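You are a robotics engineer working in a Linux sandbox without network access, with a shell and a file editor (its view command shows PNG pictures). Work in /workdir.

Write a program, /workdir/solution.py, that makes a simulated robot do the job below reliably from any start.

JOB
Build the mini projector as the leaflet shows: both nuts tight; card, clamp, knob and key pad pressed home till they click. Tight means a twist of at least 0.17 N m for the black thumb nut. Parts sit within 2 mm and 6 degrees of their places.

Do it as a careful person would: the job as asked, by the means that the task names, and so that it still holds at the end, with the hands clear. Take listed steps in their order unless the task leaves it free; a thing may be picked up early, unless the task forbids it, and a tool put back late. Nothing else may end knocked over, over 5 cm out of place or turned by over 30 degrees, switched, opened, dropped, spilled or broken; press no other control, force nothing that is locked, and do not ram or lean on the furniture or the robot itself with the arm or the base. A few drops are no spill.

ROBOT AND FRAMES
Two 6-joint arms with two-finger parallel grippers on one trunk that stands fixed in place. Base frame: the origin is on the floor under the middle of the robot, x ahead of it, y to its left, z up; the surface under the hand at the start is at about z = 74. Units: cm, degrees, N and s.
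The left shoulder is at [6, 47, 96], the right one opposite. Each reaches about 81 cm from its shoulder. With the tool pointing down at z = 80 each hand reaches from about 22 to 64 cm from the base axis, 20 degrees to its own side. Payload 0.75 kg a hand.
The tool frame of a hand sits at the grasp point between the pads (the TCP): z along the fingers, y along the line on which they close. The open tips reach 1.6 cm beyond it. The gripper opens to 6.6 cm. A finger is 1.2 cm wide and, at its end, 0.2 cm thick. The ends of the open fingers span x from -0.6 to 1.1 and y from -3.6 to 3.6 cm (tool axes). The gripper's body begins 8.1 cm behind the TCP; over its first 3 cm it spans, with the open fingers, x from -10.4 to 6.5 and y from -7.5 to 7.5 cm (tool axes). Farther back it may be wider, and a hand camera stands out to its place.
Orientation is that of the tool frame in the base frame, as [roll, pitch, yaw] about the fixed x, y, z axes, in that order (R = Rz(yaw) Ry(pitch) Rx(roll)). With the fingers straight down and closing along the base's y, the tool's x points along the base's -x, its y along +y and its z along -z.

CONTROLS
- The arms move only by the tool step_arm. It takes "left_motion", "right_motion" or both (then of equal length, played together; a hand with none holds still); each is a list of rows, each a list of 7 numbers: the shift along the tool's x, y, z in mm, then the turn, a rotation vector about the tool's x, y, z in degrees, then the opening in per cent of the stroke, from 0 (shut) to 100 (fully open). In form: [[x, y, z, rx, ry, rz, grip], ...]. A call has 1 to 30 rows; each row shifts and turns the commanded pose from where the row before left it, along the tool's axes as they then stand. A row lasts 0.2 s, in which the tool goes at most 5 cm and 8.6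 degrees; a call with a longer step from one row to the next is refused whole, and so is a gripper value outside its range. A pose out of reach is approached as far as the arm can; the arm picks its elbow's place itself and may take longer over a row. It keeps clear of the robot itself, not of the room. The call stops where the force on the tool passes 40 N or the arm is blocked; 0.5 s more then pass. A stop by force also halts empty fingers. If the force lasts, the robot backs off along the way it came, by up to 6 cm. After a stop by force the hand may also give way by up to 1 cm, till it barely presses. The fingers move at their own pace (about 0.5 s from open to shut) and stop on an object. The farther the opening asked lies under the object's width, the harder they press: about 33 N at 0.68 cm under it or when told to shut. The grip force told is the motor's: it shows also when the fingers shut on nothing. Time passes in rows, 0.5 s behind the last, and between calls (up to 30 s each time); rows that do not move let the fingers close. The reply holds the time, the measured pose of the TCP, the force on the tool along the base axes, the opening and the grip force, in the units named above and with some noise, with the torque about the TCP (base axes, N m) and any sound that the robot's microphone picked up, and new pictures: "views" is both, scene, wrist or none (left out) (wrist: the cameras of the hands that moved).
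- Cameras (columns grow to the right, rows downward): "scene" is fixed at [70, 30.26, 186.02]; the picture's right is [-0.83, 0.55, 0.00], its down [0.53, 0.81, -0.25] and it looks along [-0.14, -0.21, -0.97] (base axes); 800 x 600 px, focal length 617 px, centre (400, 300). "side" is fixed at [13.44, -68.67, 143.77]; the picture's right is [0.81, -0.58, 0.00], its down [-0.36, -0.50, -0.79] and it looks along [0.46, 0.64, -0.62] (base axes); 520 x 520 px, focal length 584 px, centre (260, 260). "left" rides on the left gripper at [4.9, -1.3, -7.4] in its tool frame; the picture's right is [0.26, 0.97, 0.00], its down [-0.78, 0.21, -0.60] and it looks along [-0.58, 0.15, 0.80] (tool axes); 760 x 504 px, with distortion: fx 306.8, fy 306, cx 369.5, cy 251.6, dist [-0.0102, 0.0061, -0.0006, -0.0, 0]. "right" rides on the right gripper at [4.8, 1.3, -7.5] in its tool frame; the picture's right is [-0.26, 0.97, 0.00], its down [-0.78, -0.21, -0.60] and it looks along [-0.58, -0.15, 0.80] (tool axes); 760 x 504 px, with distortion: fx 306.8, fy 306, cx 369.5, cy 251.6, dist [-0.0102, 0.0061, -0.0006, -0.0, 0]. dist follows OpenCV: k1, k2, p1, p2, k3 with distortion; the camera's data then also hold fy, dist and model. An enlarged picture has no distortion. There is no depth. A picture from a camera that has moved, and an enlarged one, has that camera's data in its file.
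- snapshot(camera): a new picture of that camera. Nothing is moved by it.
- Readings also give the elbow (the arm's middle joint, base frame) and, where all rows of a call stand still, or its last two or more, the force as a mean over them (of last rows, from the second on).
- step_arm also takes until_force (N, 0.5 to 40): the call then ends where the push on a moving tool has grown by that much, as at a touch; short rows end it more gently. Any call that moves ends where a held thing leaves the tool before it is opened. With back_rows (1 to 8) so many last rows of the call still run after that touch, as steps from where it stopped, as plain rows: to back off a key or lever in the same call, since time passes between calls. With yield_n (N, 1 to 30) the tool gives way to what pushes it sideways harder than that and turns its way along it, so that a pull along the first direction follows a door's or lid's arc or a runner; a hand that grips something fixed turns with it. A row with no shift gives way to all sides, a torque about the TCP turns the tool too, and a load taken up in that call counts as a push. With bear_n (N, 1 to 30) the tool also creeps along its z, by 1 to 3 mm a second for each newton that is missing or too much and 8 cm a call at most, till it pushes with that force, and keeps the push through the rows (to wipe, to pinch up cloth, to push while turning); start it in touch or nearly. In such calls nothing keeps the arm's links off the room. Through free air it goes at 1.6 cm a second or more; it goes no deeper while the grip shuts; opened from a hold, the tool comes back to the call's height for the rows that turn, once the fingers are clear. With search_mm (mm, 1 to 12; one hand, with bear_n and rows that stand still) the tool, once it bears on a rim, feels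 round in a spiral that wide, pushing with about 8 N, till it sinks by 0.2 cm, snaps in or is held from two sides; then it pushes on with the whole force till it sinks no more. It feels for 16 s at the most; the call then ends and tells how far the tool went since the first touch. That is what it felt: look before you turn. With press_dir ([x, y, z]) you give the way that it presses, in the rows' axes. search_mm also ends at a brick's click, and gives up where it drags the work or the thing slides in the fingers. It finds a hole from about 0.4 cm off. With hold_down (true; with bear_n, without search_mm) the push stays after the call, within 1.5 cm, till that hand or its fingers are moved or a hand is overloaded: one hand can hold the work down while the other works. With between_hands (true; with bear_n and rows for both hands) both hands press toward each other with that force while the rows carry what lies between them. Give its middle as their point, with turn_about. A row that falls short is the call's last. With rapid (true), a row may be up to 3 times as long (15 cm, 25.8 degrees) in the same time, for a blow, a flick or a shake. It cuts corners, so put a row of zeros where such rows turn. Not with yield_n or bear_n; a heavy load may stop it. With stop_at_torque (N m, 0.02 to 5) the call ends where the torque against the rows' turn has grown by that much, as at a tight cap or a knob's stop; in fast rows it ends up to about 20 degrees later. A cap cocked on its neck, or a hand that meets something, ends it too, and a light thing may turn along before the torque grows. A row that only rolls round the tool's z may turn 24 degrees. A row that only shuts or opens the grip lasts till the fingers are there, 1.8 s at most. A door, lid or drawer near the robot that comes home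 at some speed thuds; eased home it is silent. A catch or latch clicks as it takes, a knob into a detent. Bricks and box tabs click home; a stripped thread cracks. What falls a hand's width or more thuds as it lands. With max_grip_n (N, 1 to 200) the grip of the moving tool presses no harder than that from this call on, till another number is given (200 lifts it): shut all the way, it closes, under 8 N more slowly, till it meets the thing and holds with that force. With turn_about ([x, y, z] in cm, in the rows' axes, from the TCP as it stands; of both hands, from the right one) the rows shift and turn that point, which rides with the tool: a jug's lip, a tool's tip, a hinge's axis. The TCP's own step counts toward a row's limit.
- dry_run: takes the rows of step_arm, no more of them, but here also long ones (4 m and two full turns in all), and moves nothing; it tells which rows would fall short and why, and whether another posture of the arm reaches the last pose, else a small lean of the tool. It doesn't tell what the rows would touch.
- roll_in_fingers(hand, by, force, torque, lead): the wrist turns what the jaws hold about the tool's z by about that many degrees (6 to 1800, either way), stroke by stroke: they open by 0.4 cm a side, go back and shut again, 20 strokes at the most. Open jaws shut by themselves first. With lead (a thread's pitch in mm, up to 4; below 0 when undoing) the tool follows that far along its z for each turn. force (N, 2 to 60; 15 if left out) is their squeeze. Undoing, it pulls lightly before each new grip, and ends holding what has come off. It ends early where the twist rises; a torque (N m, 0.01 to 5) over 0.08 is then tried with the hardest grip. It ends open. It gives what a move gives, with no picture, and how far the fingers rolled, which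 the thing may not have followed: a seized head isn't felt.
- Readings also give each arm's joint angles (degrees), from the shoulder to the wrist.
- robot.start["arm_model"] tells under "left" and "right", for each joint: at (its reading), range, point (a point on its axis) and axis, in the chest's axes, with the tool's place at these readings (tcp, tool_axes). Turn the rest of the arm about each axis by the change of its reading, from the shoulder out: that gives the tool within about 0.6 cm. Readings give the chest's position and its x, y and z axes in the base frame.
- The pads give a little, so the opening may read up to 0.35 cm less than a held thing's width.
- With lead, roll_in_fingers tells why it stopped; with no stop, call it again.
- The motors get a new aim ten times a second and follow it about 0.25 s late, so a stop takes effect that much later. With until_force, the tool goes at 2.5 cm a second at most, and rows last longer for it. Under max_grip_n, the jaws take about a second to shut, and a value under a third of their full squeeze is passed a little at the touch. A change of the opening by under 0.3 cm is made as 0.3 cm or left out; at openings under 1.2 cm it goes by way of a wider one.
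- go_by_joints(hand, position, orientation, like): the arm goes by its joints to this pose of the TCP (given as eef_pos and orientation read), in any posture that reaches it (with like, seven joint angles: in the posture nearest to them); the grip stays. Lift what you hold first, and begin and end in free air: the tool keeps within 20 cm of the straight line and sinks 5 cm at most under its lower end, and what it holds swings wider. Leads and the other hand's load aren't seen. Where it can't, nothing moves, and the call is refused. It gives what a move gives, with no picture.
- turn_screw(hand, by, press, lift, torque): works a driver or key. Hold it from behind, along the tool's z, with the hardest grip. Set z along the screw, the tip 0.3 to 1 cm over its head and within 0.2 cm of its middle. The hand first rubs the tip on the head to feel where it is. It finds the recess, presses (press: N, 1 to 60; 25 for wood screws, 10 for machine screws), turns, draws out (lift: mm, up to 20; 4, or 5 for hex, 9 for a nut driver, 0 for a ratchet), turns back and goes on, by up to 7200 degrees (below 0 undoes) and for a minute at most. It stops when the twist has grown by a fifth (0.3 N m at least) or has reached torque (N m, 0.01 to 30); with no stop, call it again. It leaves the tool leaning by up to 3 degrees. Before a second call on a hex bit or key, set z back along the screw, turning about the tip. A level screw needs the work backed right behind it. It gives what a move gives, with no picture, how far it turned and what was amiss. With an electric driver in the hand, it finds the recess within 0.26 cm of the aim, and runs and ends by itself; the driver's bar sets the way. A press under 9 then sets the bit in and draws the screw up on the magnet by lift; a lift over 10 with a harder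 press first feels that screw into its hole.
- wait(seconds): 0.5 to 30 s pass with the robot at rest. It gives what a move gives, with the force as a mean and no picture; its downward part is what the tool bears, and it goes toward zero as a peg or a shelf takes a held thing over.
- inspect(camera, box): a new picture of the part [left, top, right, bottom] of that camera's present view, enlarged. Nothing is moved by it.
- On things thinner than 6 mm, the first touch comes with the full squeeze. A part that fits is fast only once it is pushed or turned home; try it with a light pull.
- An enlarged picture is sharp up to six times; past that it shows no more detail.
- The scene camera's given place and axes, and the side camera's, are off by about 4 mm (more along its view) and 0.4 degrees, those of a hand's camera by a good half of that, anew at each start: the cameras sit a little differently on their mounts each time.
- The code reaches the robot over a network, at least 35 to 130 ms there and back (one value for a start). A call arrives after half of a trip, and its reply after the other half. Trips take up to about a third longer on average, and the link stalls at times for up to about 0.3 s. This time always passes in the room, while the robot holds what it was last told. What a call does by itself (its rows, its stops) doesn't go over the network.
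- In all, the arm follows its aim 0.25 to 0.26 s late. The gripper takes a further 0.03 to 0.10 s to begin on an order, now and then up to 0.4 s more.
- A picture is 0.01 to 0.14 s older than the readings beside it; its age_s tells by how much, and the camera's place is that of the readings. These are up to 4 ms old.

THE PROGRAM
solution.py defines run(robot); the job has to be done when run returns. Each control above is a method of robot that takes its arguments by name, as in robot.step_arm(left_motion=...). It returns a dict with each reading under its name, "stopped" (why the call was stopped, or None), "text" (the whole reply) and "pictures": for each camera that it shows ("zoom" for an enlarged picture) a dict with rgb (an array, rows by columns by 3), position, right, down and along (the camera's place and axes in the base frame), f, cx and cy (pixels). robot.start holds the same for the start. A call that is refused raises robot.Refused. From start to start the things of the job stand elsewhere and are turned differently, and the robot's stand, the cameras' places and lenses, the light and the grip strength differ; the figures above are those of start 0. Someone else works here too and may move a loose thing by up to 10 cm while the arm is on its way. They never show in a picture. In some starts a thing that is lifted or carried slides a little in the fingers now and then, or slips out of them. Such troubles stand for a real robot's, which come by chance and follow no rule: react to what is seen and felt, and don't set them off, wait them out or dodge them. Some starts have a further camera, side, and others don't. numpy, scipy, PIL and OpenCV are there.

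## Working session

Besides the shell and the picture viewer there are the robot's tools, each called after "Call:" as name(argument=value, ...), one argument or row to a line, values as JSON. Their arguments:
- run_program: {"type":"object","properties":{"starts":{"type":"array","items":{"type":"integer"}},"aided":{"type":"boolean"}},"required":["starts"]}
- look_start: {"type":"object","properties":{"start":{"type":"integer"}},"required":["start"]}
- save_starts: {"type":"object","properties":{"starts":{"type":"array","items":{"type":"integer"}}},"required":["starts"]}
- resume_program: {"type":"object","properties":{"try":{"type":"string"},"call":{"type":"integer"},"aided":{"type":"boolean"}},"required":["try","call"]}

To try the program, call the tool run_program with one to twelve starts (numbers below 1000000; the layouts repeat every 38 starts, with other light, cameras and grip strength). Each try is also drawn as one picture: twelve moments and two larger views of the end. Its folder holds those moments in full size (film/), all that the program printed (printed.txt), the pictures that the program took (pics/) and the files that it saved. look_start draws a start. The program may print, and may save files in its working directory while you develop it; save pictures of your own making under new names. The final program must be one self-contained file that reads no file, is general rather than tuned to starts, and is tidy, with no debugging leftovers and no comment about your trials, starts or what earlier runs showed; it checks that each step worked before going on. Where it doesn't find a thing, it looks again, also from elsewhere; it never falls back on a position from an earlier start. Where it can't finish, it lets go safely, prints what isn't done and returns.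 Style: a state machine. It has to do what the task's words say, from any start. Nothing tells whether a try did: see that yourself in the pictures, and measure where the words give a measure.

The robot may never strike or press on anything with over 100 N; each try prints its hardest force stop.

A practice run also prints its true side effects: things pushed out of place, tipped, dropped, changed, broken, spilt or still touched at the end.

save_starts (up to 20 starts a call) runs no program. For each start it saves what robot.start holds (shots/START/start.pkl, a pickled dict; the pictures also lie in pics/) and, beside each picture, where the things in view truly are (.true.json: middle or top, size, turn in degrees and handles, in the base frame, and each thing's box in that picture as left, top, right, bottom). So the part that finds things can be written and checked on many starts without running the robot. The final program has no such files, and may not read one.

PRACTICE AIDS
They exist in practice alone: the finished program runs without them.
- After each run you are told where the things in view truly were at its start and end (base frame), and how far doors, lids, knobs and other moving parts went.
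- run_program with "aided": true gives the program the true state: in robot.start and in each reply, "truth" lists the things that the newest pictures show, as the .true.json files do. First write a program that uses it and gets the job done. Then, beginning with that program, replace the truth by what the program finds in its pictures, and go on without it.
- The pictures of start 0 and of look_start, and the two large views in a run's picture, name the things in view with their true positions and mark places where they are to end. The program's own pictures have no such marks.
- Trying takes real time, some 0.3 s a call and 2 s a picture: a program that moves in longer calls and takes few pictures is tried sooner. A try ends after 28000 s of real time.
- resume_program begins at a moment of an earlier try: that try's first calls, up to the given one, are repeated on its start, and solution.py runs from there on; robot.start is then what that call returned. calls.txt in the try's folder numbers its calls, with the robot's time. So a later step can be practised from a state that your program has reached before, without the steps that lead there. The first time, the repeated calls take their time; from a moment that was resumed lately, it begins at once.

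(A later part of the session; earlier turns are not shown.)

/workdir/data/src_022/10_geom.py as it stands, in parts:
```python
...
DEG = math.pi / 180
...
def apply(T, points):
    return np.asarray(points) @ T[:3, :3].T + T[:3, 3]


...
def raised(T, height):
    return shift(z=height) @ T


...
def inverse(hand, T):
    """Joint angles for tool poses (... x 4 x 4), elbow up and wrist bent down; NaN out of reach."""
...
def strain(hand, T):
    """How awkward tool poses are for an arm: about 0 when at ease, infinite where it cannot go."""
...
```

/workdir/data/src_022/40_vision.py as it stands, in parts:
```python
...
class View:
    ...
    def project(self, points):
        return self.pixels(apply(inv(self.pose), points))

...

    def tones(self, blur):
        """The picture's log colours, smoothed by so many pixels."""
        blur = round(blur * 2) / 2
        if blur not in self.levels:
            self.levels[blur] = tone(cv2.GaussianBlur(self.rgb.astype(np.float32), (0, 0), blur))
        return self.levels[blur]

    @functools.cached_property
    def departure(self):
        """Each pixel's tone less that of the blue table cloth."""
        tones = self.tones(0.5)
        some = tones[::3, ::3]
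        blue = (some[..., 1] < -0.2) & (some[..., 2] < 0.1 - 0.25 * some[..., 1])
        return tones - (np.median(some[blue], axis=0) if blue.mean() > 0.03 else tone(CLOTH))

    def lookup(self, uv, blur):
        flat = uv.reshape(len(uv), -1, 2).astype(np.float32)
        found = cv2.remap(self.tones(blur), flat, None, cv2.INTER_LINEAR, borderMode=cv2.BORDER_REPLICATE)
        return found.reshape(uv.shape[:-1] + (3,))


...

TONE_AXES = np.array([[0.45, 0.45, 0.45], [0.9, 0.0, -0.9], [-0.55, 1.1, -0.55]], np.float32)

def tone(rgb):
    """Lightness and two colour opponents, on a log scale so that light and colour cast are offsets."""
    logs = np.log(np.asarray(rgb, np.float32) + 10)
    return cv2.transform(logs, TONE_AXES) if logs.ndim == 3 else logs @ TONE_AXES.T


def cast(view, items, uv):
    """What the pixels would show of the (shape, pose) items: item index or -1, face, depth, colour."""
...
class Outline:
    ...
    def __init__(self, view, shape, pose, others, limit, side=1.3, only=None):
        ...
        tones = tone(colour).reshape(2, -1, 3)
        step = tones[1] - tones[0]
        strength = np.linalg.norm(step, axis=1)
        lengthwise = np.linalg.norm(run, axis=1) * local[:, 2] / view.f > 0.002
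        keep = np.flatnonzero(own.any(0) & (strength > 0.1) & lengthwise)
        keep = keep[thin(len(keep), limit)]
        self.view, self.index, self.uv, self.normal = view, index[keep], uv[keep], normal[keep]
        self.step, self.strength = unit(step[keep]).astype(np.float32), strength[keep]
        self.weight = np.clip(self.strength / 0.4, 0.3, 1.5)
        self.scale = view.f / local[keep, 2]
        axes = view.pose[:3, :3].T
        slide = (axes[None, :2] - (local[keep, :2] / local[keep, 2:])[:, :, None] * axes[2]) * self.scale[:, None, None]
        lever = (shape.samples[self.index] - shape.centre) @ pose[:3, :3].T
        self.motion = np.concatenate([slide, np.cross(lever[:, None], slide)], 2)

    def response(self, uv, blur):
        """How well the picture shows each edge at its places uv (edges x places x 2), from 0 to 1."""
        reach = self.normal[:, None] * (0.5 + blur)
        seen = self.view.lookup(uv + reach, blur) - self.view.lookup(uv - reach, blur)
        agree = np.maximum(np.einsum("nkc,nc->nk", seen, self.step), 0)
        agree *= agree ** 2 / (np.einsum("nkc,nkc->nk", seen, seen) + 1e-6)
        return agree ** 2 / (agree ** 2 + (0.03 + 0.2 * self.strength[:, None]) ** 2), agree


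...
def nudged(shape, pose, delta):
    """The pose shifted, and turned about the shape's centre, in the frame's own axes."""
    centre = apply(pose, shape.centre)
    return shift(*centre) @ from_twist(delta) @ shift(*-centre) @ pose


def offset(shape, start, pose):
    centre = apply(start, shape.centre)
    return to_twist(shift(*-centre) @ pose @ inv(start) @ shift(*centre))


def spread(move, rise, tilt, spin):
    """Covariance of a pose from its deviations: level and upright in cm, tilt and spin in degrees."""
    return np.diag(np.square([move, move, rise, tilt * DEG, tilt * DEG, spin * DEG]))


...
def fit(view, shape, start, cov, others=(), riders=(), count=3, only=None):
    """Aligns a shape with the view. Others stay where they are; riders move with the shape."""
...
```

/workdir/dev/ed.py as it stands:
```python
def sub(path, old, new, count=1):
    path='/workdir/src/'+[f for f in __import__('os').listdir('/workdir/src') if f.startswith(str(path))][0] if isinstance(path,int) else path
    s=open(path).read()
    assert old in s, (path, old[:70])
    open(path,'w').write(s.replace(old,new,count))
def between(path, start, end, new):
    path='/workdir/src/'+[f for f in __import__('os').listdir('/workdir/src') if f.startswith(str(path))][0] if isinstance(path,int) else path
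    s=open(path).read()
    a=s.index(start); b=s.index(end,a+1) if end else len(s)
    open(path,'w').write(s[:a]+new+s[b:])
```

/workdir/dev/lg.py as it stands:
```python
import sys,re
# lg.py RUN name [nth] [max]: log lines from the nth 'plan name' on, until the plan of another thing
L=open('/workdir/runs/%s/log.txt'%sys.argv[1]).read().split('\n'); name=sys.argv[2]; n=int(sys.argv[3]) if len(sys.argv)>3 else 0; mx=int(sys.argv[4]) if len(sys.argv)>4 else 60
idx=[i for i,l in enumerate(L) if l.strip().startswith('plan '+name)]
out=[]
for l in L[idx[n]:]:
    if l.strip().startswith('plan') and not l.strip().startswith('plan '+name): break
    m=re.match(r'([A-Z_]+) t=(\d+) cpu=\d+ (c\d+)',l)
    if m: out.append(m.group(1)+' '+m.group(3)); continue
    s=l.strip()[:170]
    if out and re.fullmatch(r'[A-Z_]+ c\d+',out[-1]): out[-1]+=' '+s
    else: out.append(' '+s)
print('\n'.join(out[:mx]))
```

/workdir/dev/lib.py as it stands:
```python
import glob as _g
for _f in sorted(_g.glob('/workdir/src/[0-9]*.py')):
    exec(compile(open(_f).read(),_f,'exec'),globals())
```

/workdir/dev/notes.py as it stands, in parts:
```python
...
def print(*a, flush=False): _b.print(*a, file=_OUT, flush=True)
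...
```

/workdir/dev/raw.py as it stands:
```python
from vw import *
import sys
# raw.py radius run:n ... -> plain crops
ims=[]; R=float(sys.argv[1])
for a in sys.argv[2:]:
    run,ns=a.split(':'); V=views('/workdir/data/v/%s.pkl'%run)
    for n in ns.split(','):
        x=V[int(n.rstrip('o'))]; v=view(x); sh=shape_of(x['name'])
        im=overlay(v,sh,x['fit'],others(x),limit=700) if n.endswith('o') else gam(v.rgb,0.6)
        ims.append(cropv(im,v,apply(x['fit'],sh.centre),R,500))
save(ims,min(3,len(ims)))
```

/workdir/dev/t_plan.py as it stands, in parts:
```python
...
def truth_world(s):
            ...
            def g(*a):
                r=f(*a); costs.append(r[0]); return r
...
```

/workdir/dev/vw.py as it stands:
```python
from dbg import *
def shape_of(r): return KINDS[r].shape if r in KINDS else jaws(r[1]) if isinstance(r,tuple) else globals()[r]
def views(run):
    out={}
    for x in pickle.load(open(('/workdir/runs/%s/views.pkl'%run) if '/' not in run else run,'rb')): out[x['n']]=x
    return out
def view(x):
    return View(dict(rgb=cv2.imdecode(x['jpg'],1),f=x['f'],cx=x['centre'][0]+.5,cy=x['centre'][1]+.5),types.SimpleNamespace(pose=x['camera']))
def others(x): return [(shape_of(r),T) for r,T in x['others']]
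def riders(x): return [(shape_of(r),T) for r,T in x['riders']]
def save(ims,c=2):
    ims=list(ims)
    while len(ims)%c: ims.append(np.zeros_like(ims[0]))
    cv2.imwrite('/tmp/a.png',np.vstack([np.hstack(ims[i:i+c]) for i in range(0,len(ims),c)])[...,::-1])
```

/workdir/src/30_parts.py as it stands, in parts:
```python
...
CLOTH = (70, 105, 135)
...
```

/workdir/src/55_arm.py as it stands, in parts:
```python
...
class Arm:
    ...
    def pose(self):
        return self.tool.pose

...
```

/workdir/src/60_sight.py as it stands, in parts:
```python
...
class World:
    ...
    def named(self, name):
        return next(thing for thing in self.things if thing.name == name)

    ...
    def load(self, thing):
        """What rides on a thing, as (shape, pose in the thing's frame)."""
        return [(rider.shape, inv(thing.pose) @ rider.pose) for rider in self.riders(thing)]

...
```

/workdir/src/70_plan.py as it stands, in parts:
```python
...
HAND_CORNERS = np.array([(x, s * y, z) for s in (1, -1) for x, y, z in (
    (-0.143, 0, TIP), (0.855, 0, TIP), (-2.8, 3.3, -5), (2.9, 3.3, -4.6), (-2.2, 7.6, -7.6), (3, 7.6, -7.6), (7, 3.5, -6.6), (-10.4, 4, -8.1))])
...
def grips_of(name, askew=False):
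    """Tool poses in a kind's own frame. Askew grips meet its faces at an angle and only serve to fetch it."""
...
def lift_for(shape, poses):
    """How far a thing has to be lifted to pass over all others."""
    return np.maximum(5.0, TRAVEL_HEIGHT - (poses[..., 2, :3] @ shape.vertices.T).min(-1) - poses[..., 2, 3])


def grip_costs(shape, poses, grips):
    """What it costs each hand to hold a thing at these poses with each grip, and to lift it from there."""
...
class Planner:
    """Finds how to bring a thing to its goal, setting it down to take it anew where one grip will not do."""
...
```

```bash
cd /workdir/dev; export OMP_NUM_THREADS=1 OPENBLAS_NUM_THREADS=1; cat > /tmp/dbg1.py <<'E'
from t_plan import *
for s,name in ((1,'nut'),):
    w=truth_world(s); p=Planner(w); x=w.named(name); g=grips_of(name); T=x.pose@g.pose; c=grip_costs(x.shape,x.pose[None],g)[:,0]
    for k in np.flatnonzero((T[:,2,2]<-0.75)&(T[:,0,2]<-0.3)&(np.abs(T[:,1,1])>0.9)):
        P=apply(T[k],HAND_CORNERS); H=raised(T[k],lift_for(x.shape,x.pose))
        print(T[k,:3,2].round(2),T[k,:3,0].round(1),c[:,k],P[:2,2].round(2),P[:,2].min().round(2),inverse('left',H).round(),strain('left',H).round(1))
E
PYTHONPATH=.:$PYTHONPATH python /tmp/dbg1.py; grep -n "JOINT_LOW\|range" ../start0/*.json | head -3; python - <<'E'
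import pickle
st=pickle.load(open('/workdir/shots/0/start.pkl','rb')); print([(j['range']) for j in st['arm_model']['left']['joints']] if 'joints' in st['arm_model']['left'] else st['arm_model']['left'])
E
```

```text
[-0.41  0.08 -0.91] [-0.9  0.2  0.4] [inf inf] [74.5  74.93] 74.5 [60. 31. 90. 19. 76. 42.] 0.5
[-0.41  0.08 -0.91] [ 0.9 -0.2 -0.4] [inf inf] [74.62 74.2 ] 74.2 [  60.   31.   90.   19.   76. -138.] 0.5
[-0.59  0.11 -0.8 ] [-0.8  0.2  0.6] [1.118   inf] [74.49 75.09] 74.49 [57. 38. 83. 26. 87. 38.] 1.1
[-0.59  0.11 -0.8 ] [ 0.8 -0.2 -0.6] [inf inf] [74.67 74.07] 74.07 [  57.   38.   83.   26.   87. -142.] 1.2
[-0.4  -0.14 -0.91] [-0.9 -0.3  0.4] [inf inf] [74.5  74.93] 74.5 [ 57.  24. 102.  27.  63.  62.] 0.5
[-0.4  -0.14 -0.91] [ 0.9  0.3 -0.4] [inf inf] [74.62 74.2 ] 74.2 [  57.   24.  102.   27.   63. -118.] 0.5
[-0.57 -0.2  -0.8 ] [-0.8 -0.3  0.6] [inf inf] [74.49 75.09] 74.49 [ 52.  29. 100.  37.  70.  52.] 1.1
[-0.57 -0.2  -0.8 ] [ 0.8  0.3 -0.6] [inf inf] [74.67 74.07] 74.07 [  52.   29.  100.   37.   70. -128.] 1.1
{'at': [19.52, 15.0, 0.0, 80.75, 0.07, 85.45, 19.28], 'range': [[-175.0, 175.0], [-104.0, 70.0], [0.0, 0.0], [2.0, 178.0], [-175.0, 175.0], [-105.0, 126.0], [-175.0, 175.0]], 'point': [[6.0, 47.0, -4.8], [6.0, 47.0, 0.0], [6.0, 47.0, 0.0], [18.74, 42.48, 27.44], [37.5, 35.83, 25.43], [46.88, 32.51, 24.43], [46.66, 32.57, 13.96]], 'axis': [[0.0, 0.0, -1.0], [0.3342, 0.9425, 0.0], [0.0, 0.0, 0.0], [0.3342, 0.9425, 0.0], [-0.9378, 0.3325, 0.1002], [0.334, 0.9426, -0.0012], [0.0201, -0.0058, 0.9998]], 'slides': [False, False, False, False, False, False, False], 'tcp': [46.48, 32.62, 4.46], 'tool_axes': [[-0.9998, 0.0032, 0.0193], [0.0033, 1.0, 0.0058], [-0.0193, 0.0058, -0.9998]]}grep: ../start0/*.json: No such file or directory
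```

```bash
cd /workdir/dev; export OMP_NUM_THREADS=1 OPENBLAS_NUM_THREADS=1; cat > e_pref.py <<'E'
from vw import *
import sys
def preference(view, first, second, w=(1,1,1)):
    corners = view.project(np.vstack([apply(T, shape.vertices) for shape, T in (first[0], second[0])]))
    uv = np.random.default_rng(0).uniform(np.maximum(corners.min(0) - 15, 0), np.minimum(corners.max(0) + 15, view.size - 1), (3000, 2))
    a, b = (tone(cast(view, items, uv)[3]) for items in (first, second))
    seen = view.lookup(uv[None], 1.0)[0]
    seen = seen - np.median(seen - (a + b) / 2, axis=0)
    w=np.array(w)
    apart = np.linalg.norm((a - b)*w, axis=1)
    lean = np.linalg.norm((seen - a)*w, axis=1) - np.linalg.norm((seen - b)*w, axis=1)
    k=apart>0.2
    return float(np.clip(lean[k]/0.25,-1,1).sum()/(np.clip(apart[k]/.25,0,1).sum()+20)),k.sum()
rng=np.random.default_rng(0)
for run in sys.argv[1].split(','):
  V=views('/workdir/data/v/%s.pkl'%run)
  for n,x in V.items():
    if x['name'] in ('chassis','projector','rack','cover','stand','cradle') or x['parent']!='Frame': continue
    sh=shape_of(x['name']); d=offset(sh,x['pose'],x['fit']); v=view(x); oth=others(x)
    if np.linalg.norm(d[:3])>0.3 or np.linalg.norm(d[3:])/DEG>6:
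        s=fit(v,sh,x['pose'],1.5*x['doubt']+spread(.05,.05,.5,.5),oth)
        print('REAL',run,n,x['name'],'%.2f/%.2f'%(s.merit,x['merit']),(d[:3]*10).round(),(d[3:]/DEG).round(),*['%.2f'%preference(v,[(sh,s.pose)]+oth,[(sh,x['fit'])]+oth,w)[0] for w in ((1,1,1),(.5,1,1))])
    elif rng.random()<0.25:
        bad=nudged(sh,x['fit'],np.r_[rng.normal(0,.2,2),-rng.uniform(.3,.8),rng.normal(0,5*DEG,3)])
        s=fit(v,sh,bad,1.5*x['doubt']+spread(.05,.05,.5,.5),oth); d=offset(sh,s.pose,x['fit'])
        print('syn',x['name'],'%.2f/%.2f'%(s.merit,x['merit']),*['%.2f'%preference(v,[(sh,s.pose)]+oth,[(sh,x['fit'])]+oth,w)[0] for w in ((1,1,1),(.5,1,1))])
E
(python e_pref.py 030_0,030_2,030_3,030_4 > /tmp/p0.txt 2>&1 & python e_pref.py 030_7,030_8,030_9,030_10,030_5 > /tmp/p1.txt 2>&1; wait); cat /tmp/p0.txt /tmp/p1.txt | grep -v ^syn | cut -c1-110 | awk '/blue/{b++; if(b>22) next} {print}' | head -70; cat /tmp/p0.txt /tmp/p1.txt | grep ^syn | python -c "
import sys,collections
d=collections.defaultdict(list)
for l in sys.stdin: p=l.split(); d[p[1]].append((float(p[-2]),float(p[-1])))
import numpy as np
for k,v in d.items(): v=np.array(v); print(k,len(v),v.min(0),np.median(v,0).round(2))"
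```

```text
REAL 030_0 10 keypad 0.51/0.51 [ 7. 10.  1.] [2. 2. 0.] 0.05 0.04
REAL 030_0 72 lamp 0.55/0.54 [-0. -0. -5.] [-0.  0.  0.] -0.09 -0.11
REAL 030_0 127 fan 0.58/0.61 [-1.  1. -3.] [0. 1. 1.] -0.21 0.35
REAL 030_0 201 nut 0.53/0.51 [-1. -1. -1.] [ 3. -6. -1.] -0.09 -0.05
REAL 030_2 121 blue plate 0.33/0.39 [ 1. -5.  4.] [-16.   2.  -1.] -0.40 -0.35
REAL 030_2 123 blue plate 0.24/0.23 [-0.  1.  7.] [-3.  2. -1.] 0.19 0.22
REAL 030_2 125 blue plate 0.14/0.20 [-1.  2.  9.] [4. 1. 2.] -0.07 -0.42
REAL 030_2 126 blue plate 0.17/0.23 [1. 1. 8.] [2. 4. 1.] -0.17 -0.55
REAL 030_2 128 blue plate 0.17/0.24 [-1. -2.  2.] [-4. -4.  1.] -0.26 0.13
REAL 030_2 129 blue plate 0.18/0.31 [ 1. -3.  4.] [-9. -1.  0.] -0.46 -0.20
REAL 030_2 131 blue plate 0.20/0.34 [-1.  5. -4.] [11. -9. -0.] -0.15 -0.23
REAL 030_2 133 blue plate 0.22/0.27 [ 1. -1. -7.] [-1. -1. -1.] 0.15 0.14
REAL 030_2 134 blue plate 0.28/0.42 [-3. -4. -3.] [-8. -4.  1.] 0.56 0.74
REAL 030_2 173 lens 0.29/0.47 [0. 0. 4.] [-1.  8. -0.] -0.09 0.05
REAL 030_2 174 lens 0.25/0.45 [ 0. -0.  5.] [-0.  9. -0.] 0.17 0.28
REAL 030_2 175 lens 0.10/0.41 [ 0. -0.  6.] [ 2.  9. -0.] 0.35 0.54
REAL 030_2 176 lens 0.10/0.35 [1. 0. 5.] [ 1. 11. -0.] 0.16 0.52
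REAL 030_2 177 lens 0.11/0.36 [0. 0. 5.] [ 1. 10. -0.] 0.57 0.70
REAL 030_2 208 nut 0.43/0.43 [-1. -1. -2.] [-1. -7. -1.] 0.04 0.07
REAL 030_2 255 knob 0.48/0.48 [ 1.  2. -3.] [-1. -2. -0.] -0.04 -0.01
REAL 030_3 182 nut 0.46/0.46 [ 1. -1. -2.] [ 7. -1. -0.] 0.12 0.04
REAL 030_4 120 fan 0.37/0.44 [ 1. -2. -6.] [ 3. -4.  1.] -0.45 -0.31
REAL 030_4 191 nut 0.57/0.57 [-0.  4. -1.] [-2. -1.  0.] 0.05 0.03
REAL 030_7 108 blue plate 0.41/0.48 [-2. -2. 19.] [18.  0.  0.] -0.68 -0.56
REAL 030_7 109 blue plate 0.30/0.61 [  3.   4. -16.] [ 8. -1.  0.] 0.53 0.68
REAL 030_8 18 knob 0.29/0.29 [ 1. -1. -3.] [ 0. -2. -0.] 0.08 0.12
REAL 030_8 120 blue plate 0.34/0.48 [ 2. -3.  6.] [ 2. -0.  0.] -0.23 -0.13
REAL 030_8 121 blue plate 0.51/0.51 [-1.  3. -2.] [5. 3. 2.] 0.08 -0.02
REAL 030_8 127 blue plate 0.42/0.49 [1. 0. 4.] [4. 2. 1.] 0.01 0.10
REAL 030_8 152 blue plate 0.37/0.47 [ 2. -3.  6.] [ 2. -0.  0.] -0.35 -0.26
REAL 030_8 153 blue plate 0.51/0.49 [-1.  3. -2.] [5. 3. 2.] -0.12 -0.04
REAL 030_8 167 blue plate 0.37/0.46 [ 2. -2.  5.] [ 2. -0.  0.] -0.36 -0.31
REAL 030_8 185 blue plate 0.31/0.52 [-1. -4.  1.] [-11.   1.   3.] -0.17 -0.24
REAL 030_10 11 knob 0.36/0.37 [ 1. -2. -3.] [ 1. -1.  0.] 0.05 0.14
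REAL 030_10 160 mirror 0.43/0.43 [-0. -2.  3.] [-0. -1.  0.] -0.11 -0.11
REAL 030_5 118 blue plate 0.28/0.38 [-5.  0.  1.] [-0.  4.  0.] -0.34 -0.53
REAL 030_5 120 blue plate 0.34/0.49 [ 5.  0. -4.] [ 1. -5. -0.] 0.44 0.46
REAL 030_5 121 blue plate 0.34/0.39 [-2. -1. -1.] [-5.  7. -2.] -0.24 -0.50
REAL 030_5 124 blue plate 0.24/0.35 [ 7.  2. -8.] [ 3. -2.  2.] -0.25 -0.16
nut 7 [-0.19 -0.2 ] [0.16 0.12]
board 8 [-0.21 -0.11] [0.26 0.22]
speaker 6 [-0.09 -0.25] [0.03 0.08]
funnel 4 [-0.01  0.02] [0.12 0.1 ]
white 17 [-0.07 -0.05] [0.48 0.48]
blue 21 [ 0.05 -0.03] [0.28 0.34]
clamp 9 [-0.04 -0.05] [0.36 0.45]
keypad 9 [-0.12 -0.03] [0.06 0.16]
lamp 6 [-0.03 -0.02] [0.26 0.22]
fan 7 [-0.    0.28] [0.3  0.47]
mirror 3 [-0.03 -0.02] [0.01 0.07]
lens 7 [-0.06 -0.09] [0.21 0.25]
knob 4 [-0.46 -0.14] [-0.29 -0.08]
orange 5 [0.04 0.03] [0.76 0.67]
card 4 [-0.39 -0.29] [-0.06 -0.05]
```

```bash
cd /workdir/dev; python lg.py 030_start2 lens 0 40 | tail -28; python raw.py 6.5 030_2:171o,173o,175o,177o,178o 030_5:118o
```

```text
 servo [2.3 -0.1 1.3] [-0.0 0.4 -0.9]
 grip 2.83 of 3.00 f=33.0
LIFT c447
CARRY c448 see #169 lens 0.51 d=[-0.3 -0.2 -0.1] [0.4 0.8 0.5] err [0 1 -2]
 see #170 chassis 0.43 d=[-0.2 -0.3 0.3] [-0.1 0.2 -0.2] err [1 0 1]
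INSERT c451 servo [-0.3 0.4 0.1]
 see #171 lens 0.46 d=[-0.0 -0.0 0.0] [0.2 0.1 0.1] err [1 2 -1]
 see #172 chassis 0.52 d=[0.6 0.2 -0.1] [0.1 0.2 0.1] err [2 1 0]
 servo [0.2 0.5 -0.8] [-0.4 -0.6 0.1] [-1.2 -0.6 0.6]
 DOWN h 0.74 of 1.30 xy[-1.3 -0.3] F[0 -1 0]
 servo [-1.6 -0.3 -7.8]
 ROCK0 h 0.52 -> -0.15 xy[-0.2 -1.1] F[2 -3 0]
 see #173 lens 0.47 d=[0.2 0.2 4.3] [-1.0 7.8 -0.1] err [1 1 -1]
 ROCK0 h 0.28 -> -0.21 xy[-0.9 -1.3] F[3 -0 6]
 see #174 lens 0.45 d=[0.3 -0.2 5.2] [-0.3 9.5 -0.1] err [1 2 -0]
 ROCK0 h 0.31 -> -0.24 xy[-1.0 -1.0] F[1 -1 5]
 see #175 lens 0.41 d=[0.2 -0.1 6.1] [1.9 9.5 -0.1] err [1 2 0]
 ROCK0 h 0.36 -> -0.16 xy[-0.7 -1.2] F[2 -1 4]
 see #176 lens 0.35 d=[0.7 0.0 5.2] [1.0 11.3 -0.2] err [1 2 0]
 ROCK0 h 0.36 -> -0.22 xy[-0.4 -1.1] F[2 -4 3]
 see #177 lens 0.36 d=[0.4 0.2 5.5] [0.6 10.0 -0.4] err [1 1 -0]
 ROCK0 h 0.33 -> 0.01 xy[-0.2 -0.8] F[0 -1 7]
 see #178 lens 0.26 d=[0.1 -0.1 2.9] [1.0 1.3 -0.1] err [1 1 -1]
RELEASE c469
VERIFY c472 TRUTH c473 projector lens [61.5 13.3 75.8] -> [28.5 4.9 77.4] tilt 0 yaw -89.0
 see #179 chassis 0.52 d=[-0.5 -0.3 -0.4] [0.0 0.0 -0.1] err [1 0 0]
 VERIFY #180 lens snug 0.54 loose 0.54 [1.5 0.2 -1.1] [-2.1 -1.1 1.3]
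CHOOSE c473
```

View /tmp/a.png

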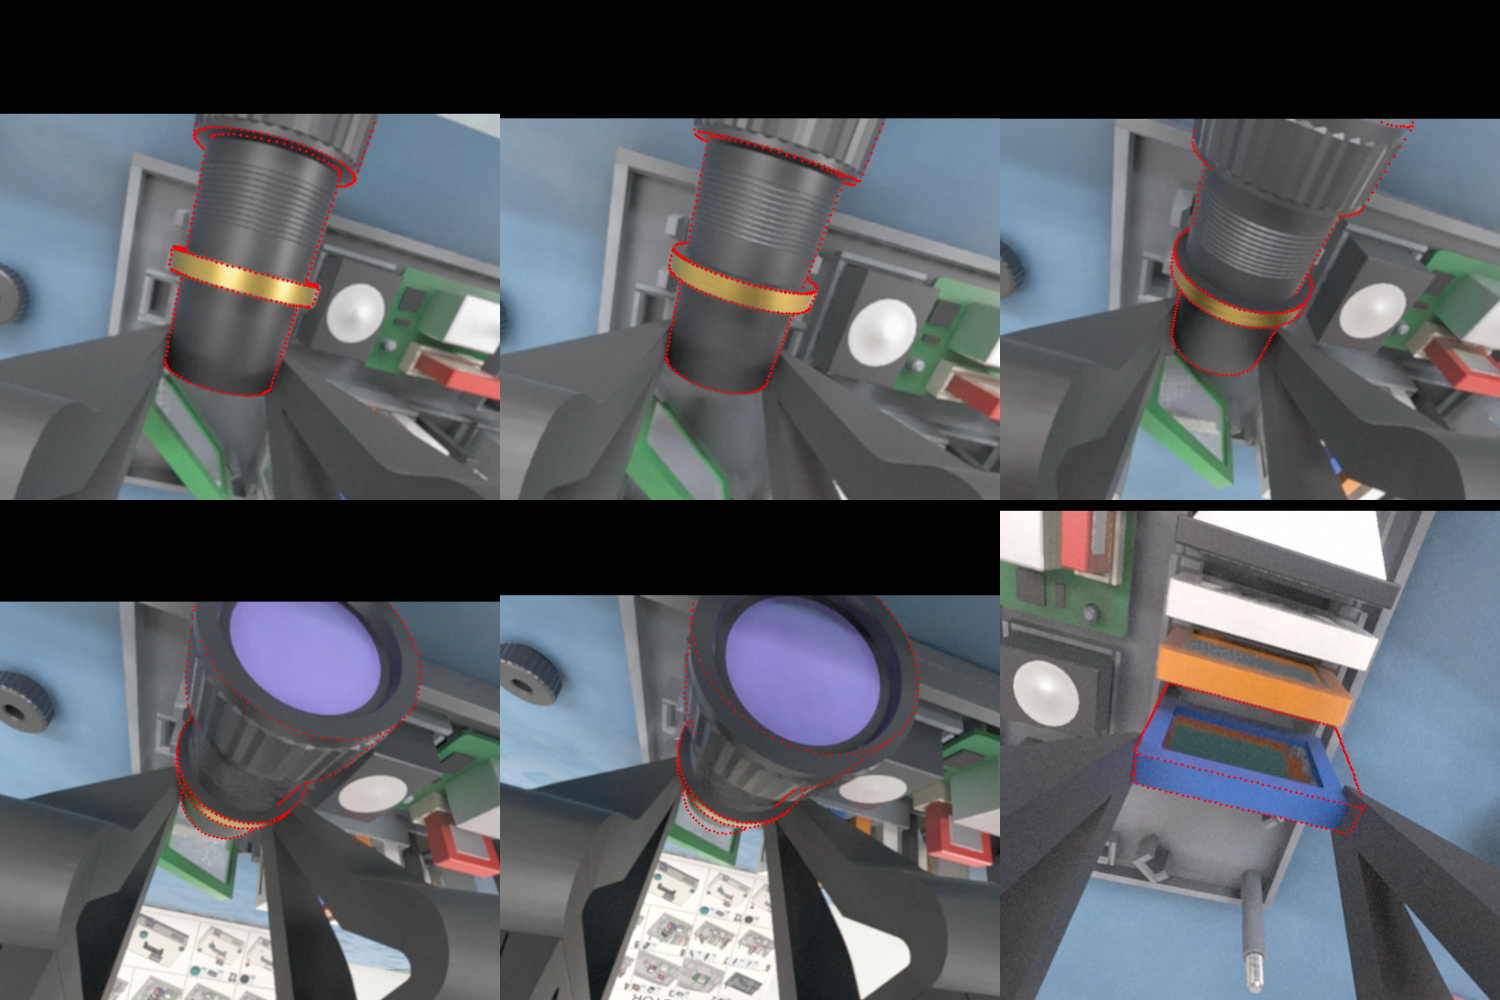

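```bash
cd /workdir/dev; python lg.py 030_start5 "blue plate" 0 34 | cut -c1-150; python raw.py 7.5 030_5:114o,116o,118,120o,121o,122o
```

```text
 plan blue plate left w5.0 lean0->(34,5)0
APPROACH c264 see #112 rack 0.49 d=[-2.6 1.0 0.1] [0.0 0.2 -0.5]
 see #113 blue plate 0.47 d=[-0.1 0.1 -0.2] [1.0 0.6 -0.9] err [-1 3 -0]
GRASP c267 servo [0.2 2.0 -0.9]
 see #114 rack 0.49 d=[0.1 -0.3 0.2] [-0.4 0.1 -0.0]
 see #115 blue plate 0.51 d=[0.1 -0.4 -0.4] [0.1 0.6 -0.4] err [-1 2 -1]
 servo [0.8 0.3 0.3] [0.3 -0.5 -0.7]
 grip 4.87 of 5.00 f=32.7
LIFT c272
CARRY c273 see #116 blue plate 0.51 d=[0.4 0.4 -0.2] [0.5 -0.7 0.2] err [-1 3 0]
 see #117 chassis 0.53 d=[-0.3 -0.1 0.4] [0.1 -0.0 -0.0] err [-1 2 1]
INSERT c275 servo [0.6 0.4 -1.2]
 see #118 blue plate 0.38 d=[-4.5 0.1 1.0] [-0.1 3.8 0.5] err [-5 3 5]
 see #119 chassis 0.50 d=[-0.0 0.2 0.1] [0.0 -0.1 -0.1] err [-1 3 1]
 servo [0.6 0.1 2.2] [-0.4 -0.6 -1.8] [-1.9 -0.7 -9.4]
 DOWN h 2.04 of 1.60 xy[-2.2 -0.6] F[-1 3 18] RIM
 ROCK0 h 2.04 -> 2.05 xy[-1.3 0.1] F[0 2 9]
 ROCK1 h 2.05 -> 2.05 xy[0.3 0.4] F[-1 0 12]
 ROCK2 h 2.05 -> 2.01 xy[2.1 0.3] F[-1 -2 15]
 see #120 blue plate 0.49 d=[5.0 0.1 -4.3] [0.9 -5.1 -0.4] err [-0 3 -0]
 servo [-0.3 -1.3 1.9]
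 see #121 blue plate 0.39 d=[-1.8 -1.1 -1.0] [-5.4 7.5 -2.3] err [-2 2 -1]
 see #122 chassis 0.61 d=[0.4 -0.2 0.0] [0.0 -0.1 -0.0] err [-1 2 1]
 servo [2.7 -2.6 3.7] [1.1 -2.0 0.7] [-0.4 -1.1 -4.5]
 DOWN h 1.56 of 1.60 xy[-0.3 -1.9] F[-4 7 9] RIM
 ROCK0 h 1.56 -> 1.26 xy[-0.0 -2.3] F[-1 2 9]
 ROCK0 h 1.26 -> 1.25 xy[-0.0 -2.2] F[-1 4 11]
 ROCK1 h 1.25 -> 1.25 xy[0.2 -2.1] F[-2 2 16]
 ROCK2 h 1.25 -> 1.23 xy[0.6 -2.0] F[-1 1 16]
 see #123 blue plate 0.39 d=[-0.2 -0.1 1.4] [0.3 -2.2 -0.7] err [-2 1 -0]
 servo [-1.4 2.3 -0.1]
 see #124 blue plate 0.35 d=[6.7 1.9 -8.3] [3.3 -2.1 1.6] err [4 3 -9]
 see #125 chassis 0.53 d=[-0.1 -0.3 -0.1] [-0.1 -0.1 -0.1] err [-1 3 1]
 servo [3.8 0.8 12.3] [3.0 -0.1 9.4] [1.6 1.2 2.8]
```

View /tmp/a.png

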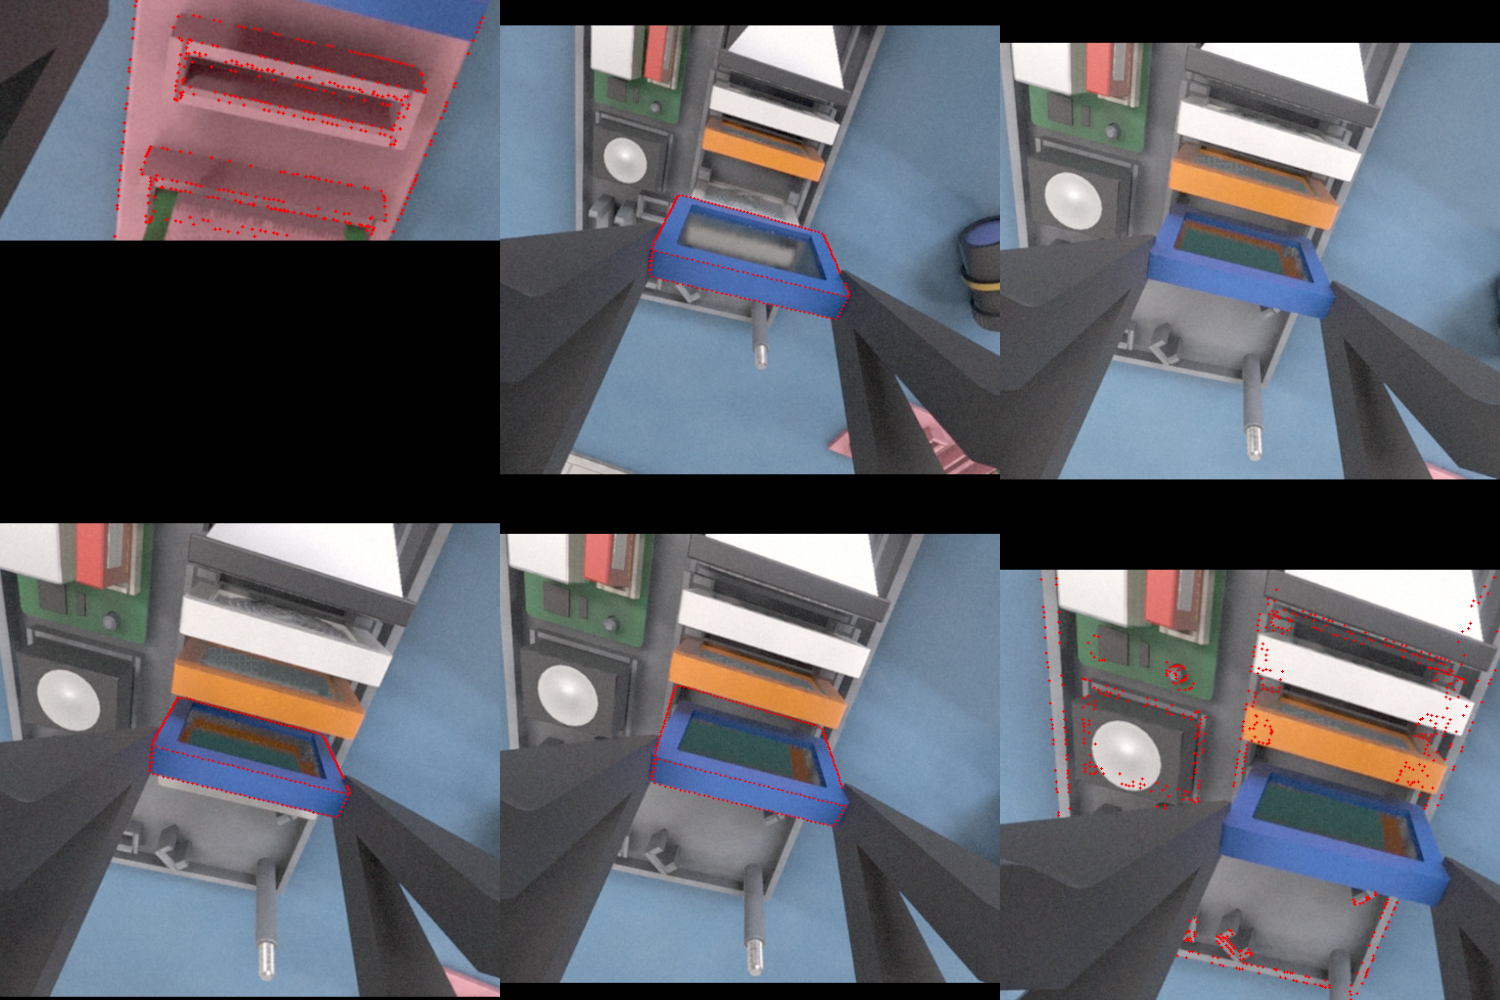

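```bash
cd /workdir/dev; export OMP_NUM_THREADS=1 OPENBLAS_NUM_THREADS=1; cp -r ../src /tmp/src_030; cat > /tmp/e.py <<'E'
from ed import *
sub(40,'''    @functools.cached_property
    def departure(self):
        """Each pixel's tone less that of the blue table cloth."""
        tones = self.tones(0.5)
        some = tones[::3, ::3]
        blue = (some[..., 1] < -0.2) & (some[..., 2] < 0.1 - 0.25 * some[..., 1])
        return tones - (np.median(some[blue], axis=0) if blue.mean() > 0.03 else tone(CLOTH))
''','''    @functools.cached_property
    def cloth(self):
        """The tone that the blue table cloth has in this picture."""
        some = self.tones(1.0)[::3, ::3]
        blue = (some[..., 1] < -0.2) & (some[..., 2] < 0.1 - 0.25 * some[..., 1])
        return np.median(some[blue], axis=0) if blue.mean() > 0.03 else tone(CLOTH)

    @functools.cached_property
    def departure(self):
        return self.tones(0.5) - self.cloth
''')
sub(40,'''        self.weight = np.clip''','''        self.own, self.hues = own[:, keep, None], (tones[:, keep, None] + TINT*(view.cloth - tone(CLOTH)))[..., 1:]
        self.weight = np.clip''')
sub(40,'''        seen = self.view.lookup(uv + reach, blur) - self.view.lookup(uv - reach, blur)
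''','''        sides = np.array([self.view.lookup(uv - reach, blur), self.view.lookup(uv + reach, blur)])
        seen, wrong = sides[1] - sides[0], (sides[..., 1:] - self.hues) ** 2
        wrong = ((wrong[..., 0] + wrong[..., 1]) * self.own).max(0)
''')
sub(40,'''        return agree ** 2 / (agree ** 2 + (0.03 + 0.2 * self.strength[:, None]) ** 2), agree''','''        return agree ** 2 / (agree ** 2 + (0.03 + 0.2 * self.strength[:, None]) ** 2) / (1 + (wrong / HUE) ** 2), agree''')
sub(40,'TONE_AXES = ','HUE, TINT = 0.25, 1\nTONE_AXES = ')
E
PYTHONPATH=.:$PYTHONPATH python /tmp/e.py; cat > e_hue.py <<'E'
from vw import *
import lib,sys,collections
res=collections.defaultdict(lambda:collections.defaultdict(list)); cl=[]
for run in sys.argv[1].split(','):
  V=views('/workdir/data/v/%s.pkl'%run); last=None; nb=0
  for n,x in V.items():
    if x['name']=='blue plate':
        nb+=1
        if nb>6: continue
    elif (x['parent']!='Frame' or n%2) and n%5: continue
    sh=shape_of(x['name']); v=view(x); oth=others(x); cl.append(v.cloth-tone(CLOTH))
    for cfg in eval(sys.argv[2]):
        lib.HUE,lib.TINT=cfg
        s=fit(v,sh,x['pose'],1.5*x['doubt']+spread(.05,.05,.5,.5),oth,riders(x)); l=fit(v,sh,x['pose'],1.5*x['doubt']+spread(.5,.5,6,6),oth,riders(x)); d=offset(sh,s.pose,l.pose)
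        far=np.linalg.norm(d[:3])>0.25 or np.linalg.norm(d[3:])/DEG>5
        res[x['name']][cfg].append((s.merit,far,far and l.merit>1.18*s.merit,s.merit<0.3))
pickle.dump({k:dict(v) for k,v in res.items()},open(sys.argv[3],'wb')); print(np.mean(cl,0),np.std(cl,0))
E
cat > e_show.py <<'E'
import pickle,numpy as np
A,B=[pickle.load(open('/tmp/r%d.pkl'%i,'rb')) for i in (0,1)]
for k in A:
    print('%-12s %3d'%(k,len(list(A[k].values())[0])+len(list(B.get(k,{0:[]}).values())[0])),' | '.join('%.2f %2d %2d %2d'%(np.mean([r[0] for r in R]),*np.sum(np.array(R)[:,1:],0)) for R in [A[k][c]+B.get(k,{}).get(c,[]) for c in A[k]]))
E
C="[(1e3,1),(.25,1),(.25,0),(.12,1)]"; time (python e_hue.py 030_0,030_2,030_3,030_4 "$C" /tmp/r0.pkl & python e_hue.py 030_7,030_8,030_9,030_10,030_5 "$C" /tmp/r1.pkl; wait); python e_show.py
```

```text
[ 0.029  0.107 -0.022] [0.192 0.041 0.011]
[-0.106  0.075 -0.025] [0.169 0.043 0.014]
chassis      114 0.57  1  0  0 | 0.56  1  0  0 | 0.57  3  0  0 | 0.55  0  0  1
keypad        31 0.53  0  0  0 | 0.53  0  0  0 | 0.53  0  0  0 | 0.52  0  0  0
nut           45 0.48 29  1  0 | 0.46 25  0  0 | 0.46 25  0  0 | 0.43 23  0  0
board         33 0.54  0  0  0 | 0.51  0  0  0 | 0.51  0  0  0 | 0.46  0  0  0
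speaker       25 0.56  5  0  0 | 0.55  5  0  0 | 0.55  5  0  0 | 0.52  5  0  0
stand          3 0.58  0  0  0 | 0.53  0  0  0 | 0.56  0  0  0 | 0.44  0  0  0
card          23 0.45  6  0  0 | 0.25  4  2 17 | 0.29  6  2 13 | 0.17  2  1 22
funnel        29 0.62  0  0  0 | 0.61  0  0  0 | 0.61  0  0  0 | 0.58  0  0  0
lamp          31 0.55  5  0  0 | 0.51  4  0  0 | 0.53  5  0  0 | 0.46  6  0  0
orange plate  22 0.52  4  0  0 | 0.36  2  1  4 | 0.39  4  1  2 | 0.25  2  0 15
rack          17 0.60  0  0  0 | 0.57  0  0  0 | 0.59  0  0  0 | 0.52  0  0  0
white plate   43 0.63  6  0  0 | 0.62  8  0  0 | 0.62  7  0  0 | 0.62  4  0  0
blue plate    54 0.47 14  4  1 | 0.40 19  4  4 | 0.37 27  4  7 | 0.34 23  3 16
fan           22 0.47 10  1  0 | 0.42 11  1  0 | 0.44 12  2  0 | 0.37 11  1  2
mirror        20 0.50  0  0  0 | 0.45  2  0  0 | 0.44  1  0  0 | 0.39  1  0  1
lens          24 0.43 11  4  5 | 0.32 13  5  6 | 0.36 13  5  6 | 0.25  7  4 15
clamp         26 0.48  3  0  0 | 0.27  4  4 14 | 0.30  3  1 12 | 0.19  7  6 22
cover         22 0.56  1  1  0 | 0.56  1  1  0 | 0.56  1  1  0 | 0.55  1  1  0
projector     34 0.61  7  1  0 | 0.61  5  1  0 | 0.61  4  0  0 | 0.58  5  0  0
knob          17 0.43 10  0  2 | 0.39  9  0  4 | 0.39  8  0  2 | 0.34  9  0  5
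real	2m50.787s
user	5m14.198s
sys	0m6.151s
```

```bash
cd /workdir/dev; export OMP_NUM_THREADS=1 OPENBLAS_NUM_THREADS=1; cat > e_col.py <<'E'
from vw import *
import lib,sys,collections
res=collections.defaultdict(list); cloth=[]
for run in '0 2 3 4 5 7 8 9 10'.split():
  V=views('/workdir/data/v/030_%s.pkl'%run); cnt=collections.Counter()
  for n,x in V.items():
    if x['merit']<0.42 or cnt[x['name']]>4: continue
    cnt[x['name']]+=1
    sh=shape_of(x['name']); v=view(x); oth=others(x)+[(s,x['fit']@T) for s,T in riders(x)]
    c=v.project(apply(x['fit'],sh.vertices)); uv=np.random.default_rng(0).uniform(np.maximum(c.min(0),3),np.minimum(c.max(0),v.size-4),(4000,2))
    owner,face,_,col=cast(v,[(sh,x['fit'])]+oth,uv); t=v.lookup(uv[None],1.0)[0]; cloth.append(v.cloth)
    for cc in np.unique(sh.colours[face[owner==0]],axis=0):
        k=(owner==0)&(sh.colours[np.minimum(face,len(sh.colours)-1)]==cc).all(1)
        if k.sum()>60: res[x['name'],tuple(int(a) for a in cc)].append(np.r_[np.median(t[k]-tone(col[k]),0)-(v.cloth-tone(CLOTH)),np.median(t[k]-tone(col[k]),0)[1:]])
print(np.mean(cloth,0)-tone(CLOTH))
for k,r in sorted(res.items()):
    r=np.array(r)
    if len(r)>5:
        m=np.median(r,0); new=np.exp(np.linalg.solve(TONE_AXES,tone(k[1])+m[:3]))-10
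        print(k[0],k[1],len(r),m[:3].round(2),'sd',r.std(0).round(2),'->',new.round().astype(int))
E
python e_col.py
```

```text
[-0.058  0.085 -0.023]
blue plate (55, 85, 175) 43 [-0.07  0.05  0.07] sd [0.15 0.11 0.02 0.11 0.02] -> [ 52  84 158]
blue plate (65, 45, 55) 41 [0.41 0.03 0.24] sd [0.26 0.34 0.16 0.34 0.16] -> [86 76 70]
board (40, 105, 55) 45 [-0.16 -0.02 -0.21] sd [0.1  0.04 0.07 0.06 0.07] -> [37 80 52]
board (42, 42, 44) 44 [ 0.05 -0.04  0.05] sd [0.18 0.03 0.02 0.03 0.02] -> [42 46 46]
board (190, 190, 192) 45 [-0.47 -0.05  0.04] sd [0.22 0.03 0.01 0.03 0.01] -> [126 135 135]
board (200, 195, 175) 45 [-0.3  -0.06  0.03] sd [0.29 0.04 0.01 0.03 0.02] -> [150 157 142]
card (140, 105, 40) 18 [-0.03 -0.39 -0.22] sd [0.16 0.1  0.23 0.1  0.23] -> [116  89  55]
card (140, 135, 140) 29 [-0.03  0.05  0.05] sd [0.25 0.22 0.12 0.22 0.12] -> [139 136 130]
card (175, 42, 42) 34 [ 0.07 -0.27  0.21] sd [0.18 0.15 0.07 0.14 0.07] -> [147  52  49]
chassis (71, 71, 73) 45 [ 0.19 -0.11  0.03] sd [0.1  0.01 0.   0.05 0.01] -> [77 85 91]
chassis (105, 105, 108) 45 [-0.06 -0.11  0.04] sd [0.1  0.01 0.   0.05 0.01] -> [ 92 103 109]
clamp (220, 185, 48) 35 [-0.18 -0.1   0.01] sd [0.21 0.17 0.09 0.16 0.09] -> [180 161  43]
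cover (50, 50, 52) 35 [-0.15 -0.04  0.04] sd [0.16 0.02 0.01 0.06 0.01] -> [42 45 46]
cover (210, 210, 205) 35 [-0.22 -0.05  0.02] sd [0.06 0.01 0.   0.05 0.01] -> [170 179 177]
fan (52, 52, 52) 35 [-0.15 -0.1   0.02] sd [0.25 0.05 0.01 0.08 0.01] -> [42 46 48]
funnel (42, 42, 44) 44 [ 0.02 -0.04  0.04] sd [0.19 0.02 0.01 0.05 0.01] -> [41 44 45]
funnel (190, 195, 200) 44 [-0.28  0.    0.03] sd [0.34 0.03 0.01 0.04 0.01] -> [151 159 159]
funnel (210, 210, 205) 6 [ 0.46 -0.11  0.02] sd [0.25 0.01 0.   0.02 0.  ] -> [279 301 309]
keypad (42, 42, 44) 35 [ 0.05 -0.06  0.03] sd [0.25 0.02 0.01 0.05 0.01] -> [42 45 47]
keypad (120, 120, 122) 35 [-0.03 -0.09  0.02] sd [0.24 0.03 0.01 0.05 0.01] -> [110 119 125]
knob (60, 135, 130) 27 [-0.18 -0.22  0.05] sd [0.24 0.13 0.07 0.14 0.06] -> [ 43 121 127]
lamp (55, 57, 62) 35 [-0.01 -0.07  0.05] sd [0.21 0.1  0.01 0.12 0.01] -> [51 58 63]
lamp (165, 168, 175) 45 [-0.47 -0.12  0.04] sd [0.13 0.06 0.   0.06 0.01] -> [105 119 128]
lamp (210, 210, 205) 10 [-0.26 -0.05  0.02] sd [0.26 0.02 0.01 0.06 0.01] -> [165 173 171]
lamp (220, 185, 48) 45 [-0.08 -0.04 -0.03] sd [0.14 0.14 0.07 0.11 0.07] -> [202 170  46]
lens (62, 62, 64) 43 [-0.27 -0.07  0.03] sd [0.21 0.02 0.01 0.05 0.01] -> [46 50 52]
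lens (85, 80, 150) 17 [-0.2   0.03  0.25] sd [0.27 0.17 0.08 0.18 0.08] -> [ 67  80 116]
lens (175, 140, 50) 43 [-0.2  -0.23 -0.07] sd [0.27 0.07 0.02 0.07 0.03] -> [133 114  50]
mirror (65, 150, 80) 39 [-0.15 -0.1  -0.03] sd [0.14 0.06 0.08 0.07 0.08] -> [ 54 130  76]
mirror (160, 130, 135) 39 [-0.1  -0.31  0.15] sd [0.19 0.27 0.15 0.27 0.15] -> [117 133 143]
nut (25, 33, 42) 35 [-0.5   0.01  0.03] sd [0.5  0.19 0.02 0.2  0.02] -> [14 20 25]
nut (58, 58, 60) 35 [-0.37 -0.05  0.04] sd [0.26 0.02 0.01 0.05 0.01] -> [40 43 44]
orange plate (115, 115, 105) 45 [-0.05 -0.35  0.13] sd [0.28 0.27 0.16 0.27 0.16] -> [ 85 120 120]
orange plate (225, 130, 50) 45 [-0.26 -0.18 -0.11] sd [0.15 0.14 0.06 0.14 0.06] -> [172  98  47]
projector (50, 50, 52) 28 [ 0.17 -0.04  0.04] sd [0.2  0.02 0.01 0.05 0.01] -> [56 60 61]
projector (105, 105, 108) 12 [ 0.01 -0.25  0.04] sd [0.19 0.04 0.   0.07 0.01] -> [ 90 109 124]
projector (210, 210, 205) 35 [-0.08 -0.1   0.02] sd [0.15 0.02 0.   0.04 0.01] -> [185 200 202]
rack (190, 115, 125) 45 [-0.5  -0.08  0.05] sd [0.17 0.01 0.   0.04 0.01] -> [120  79  87]
speaker (42, 42, 44) 45 [ 0.13 -0.06  0.05] sd [0.15 0.07 0.01 0.12 0.01] -> [45 49 51]
speaker (195, 195, 190) 44 [-0.35 -0.08  0.01] sd [0.31 0.02 0.   0.07 0.01] -> [141 149 151]
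stand (190, 115, 125) 18 [-0.13 -0.07  0.04] sd [0.08 0.01 0.   0.04 0.01] -> [162 106 115]
white plate (150, 140, 145) 45 [-0.11 -0.13  0.08] sd [0.36 0.06 0.04 0.07 0.04] -> [124 135 140]
white plate (215, 212, 205) 45 [-0.17 -0.07  0.02] sd [0.19 0.02 0.   0.03 0.01] -> [179 188 186]
```

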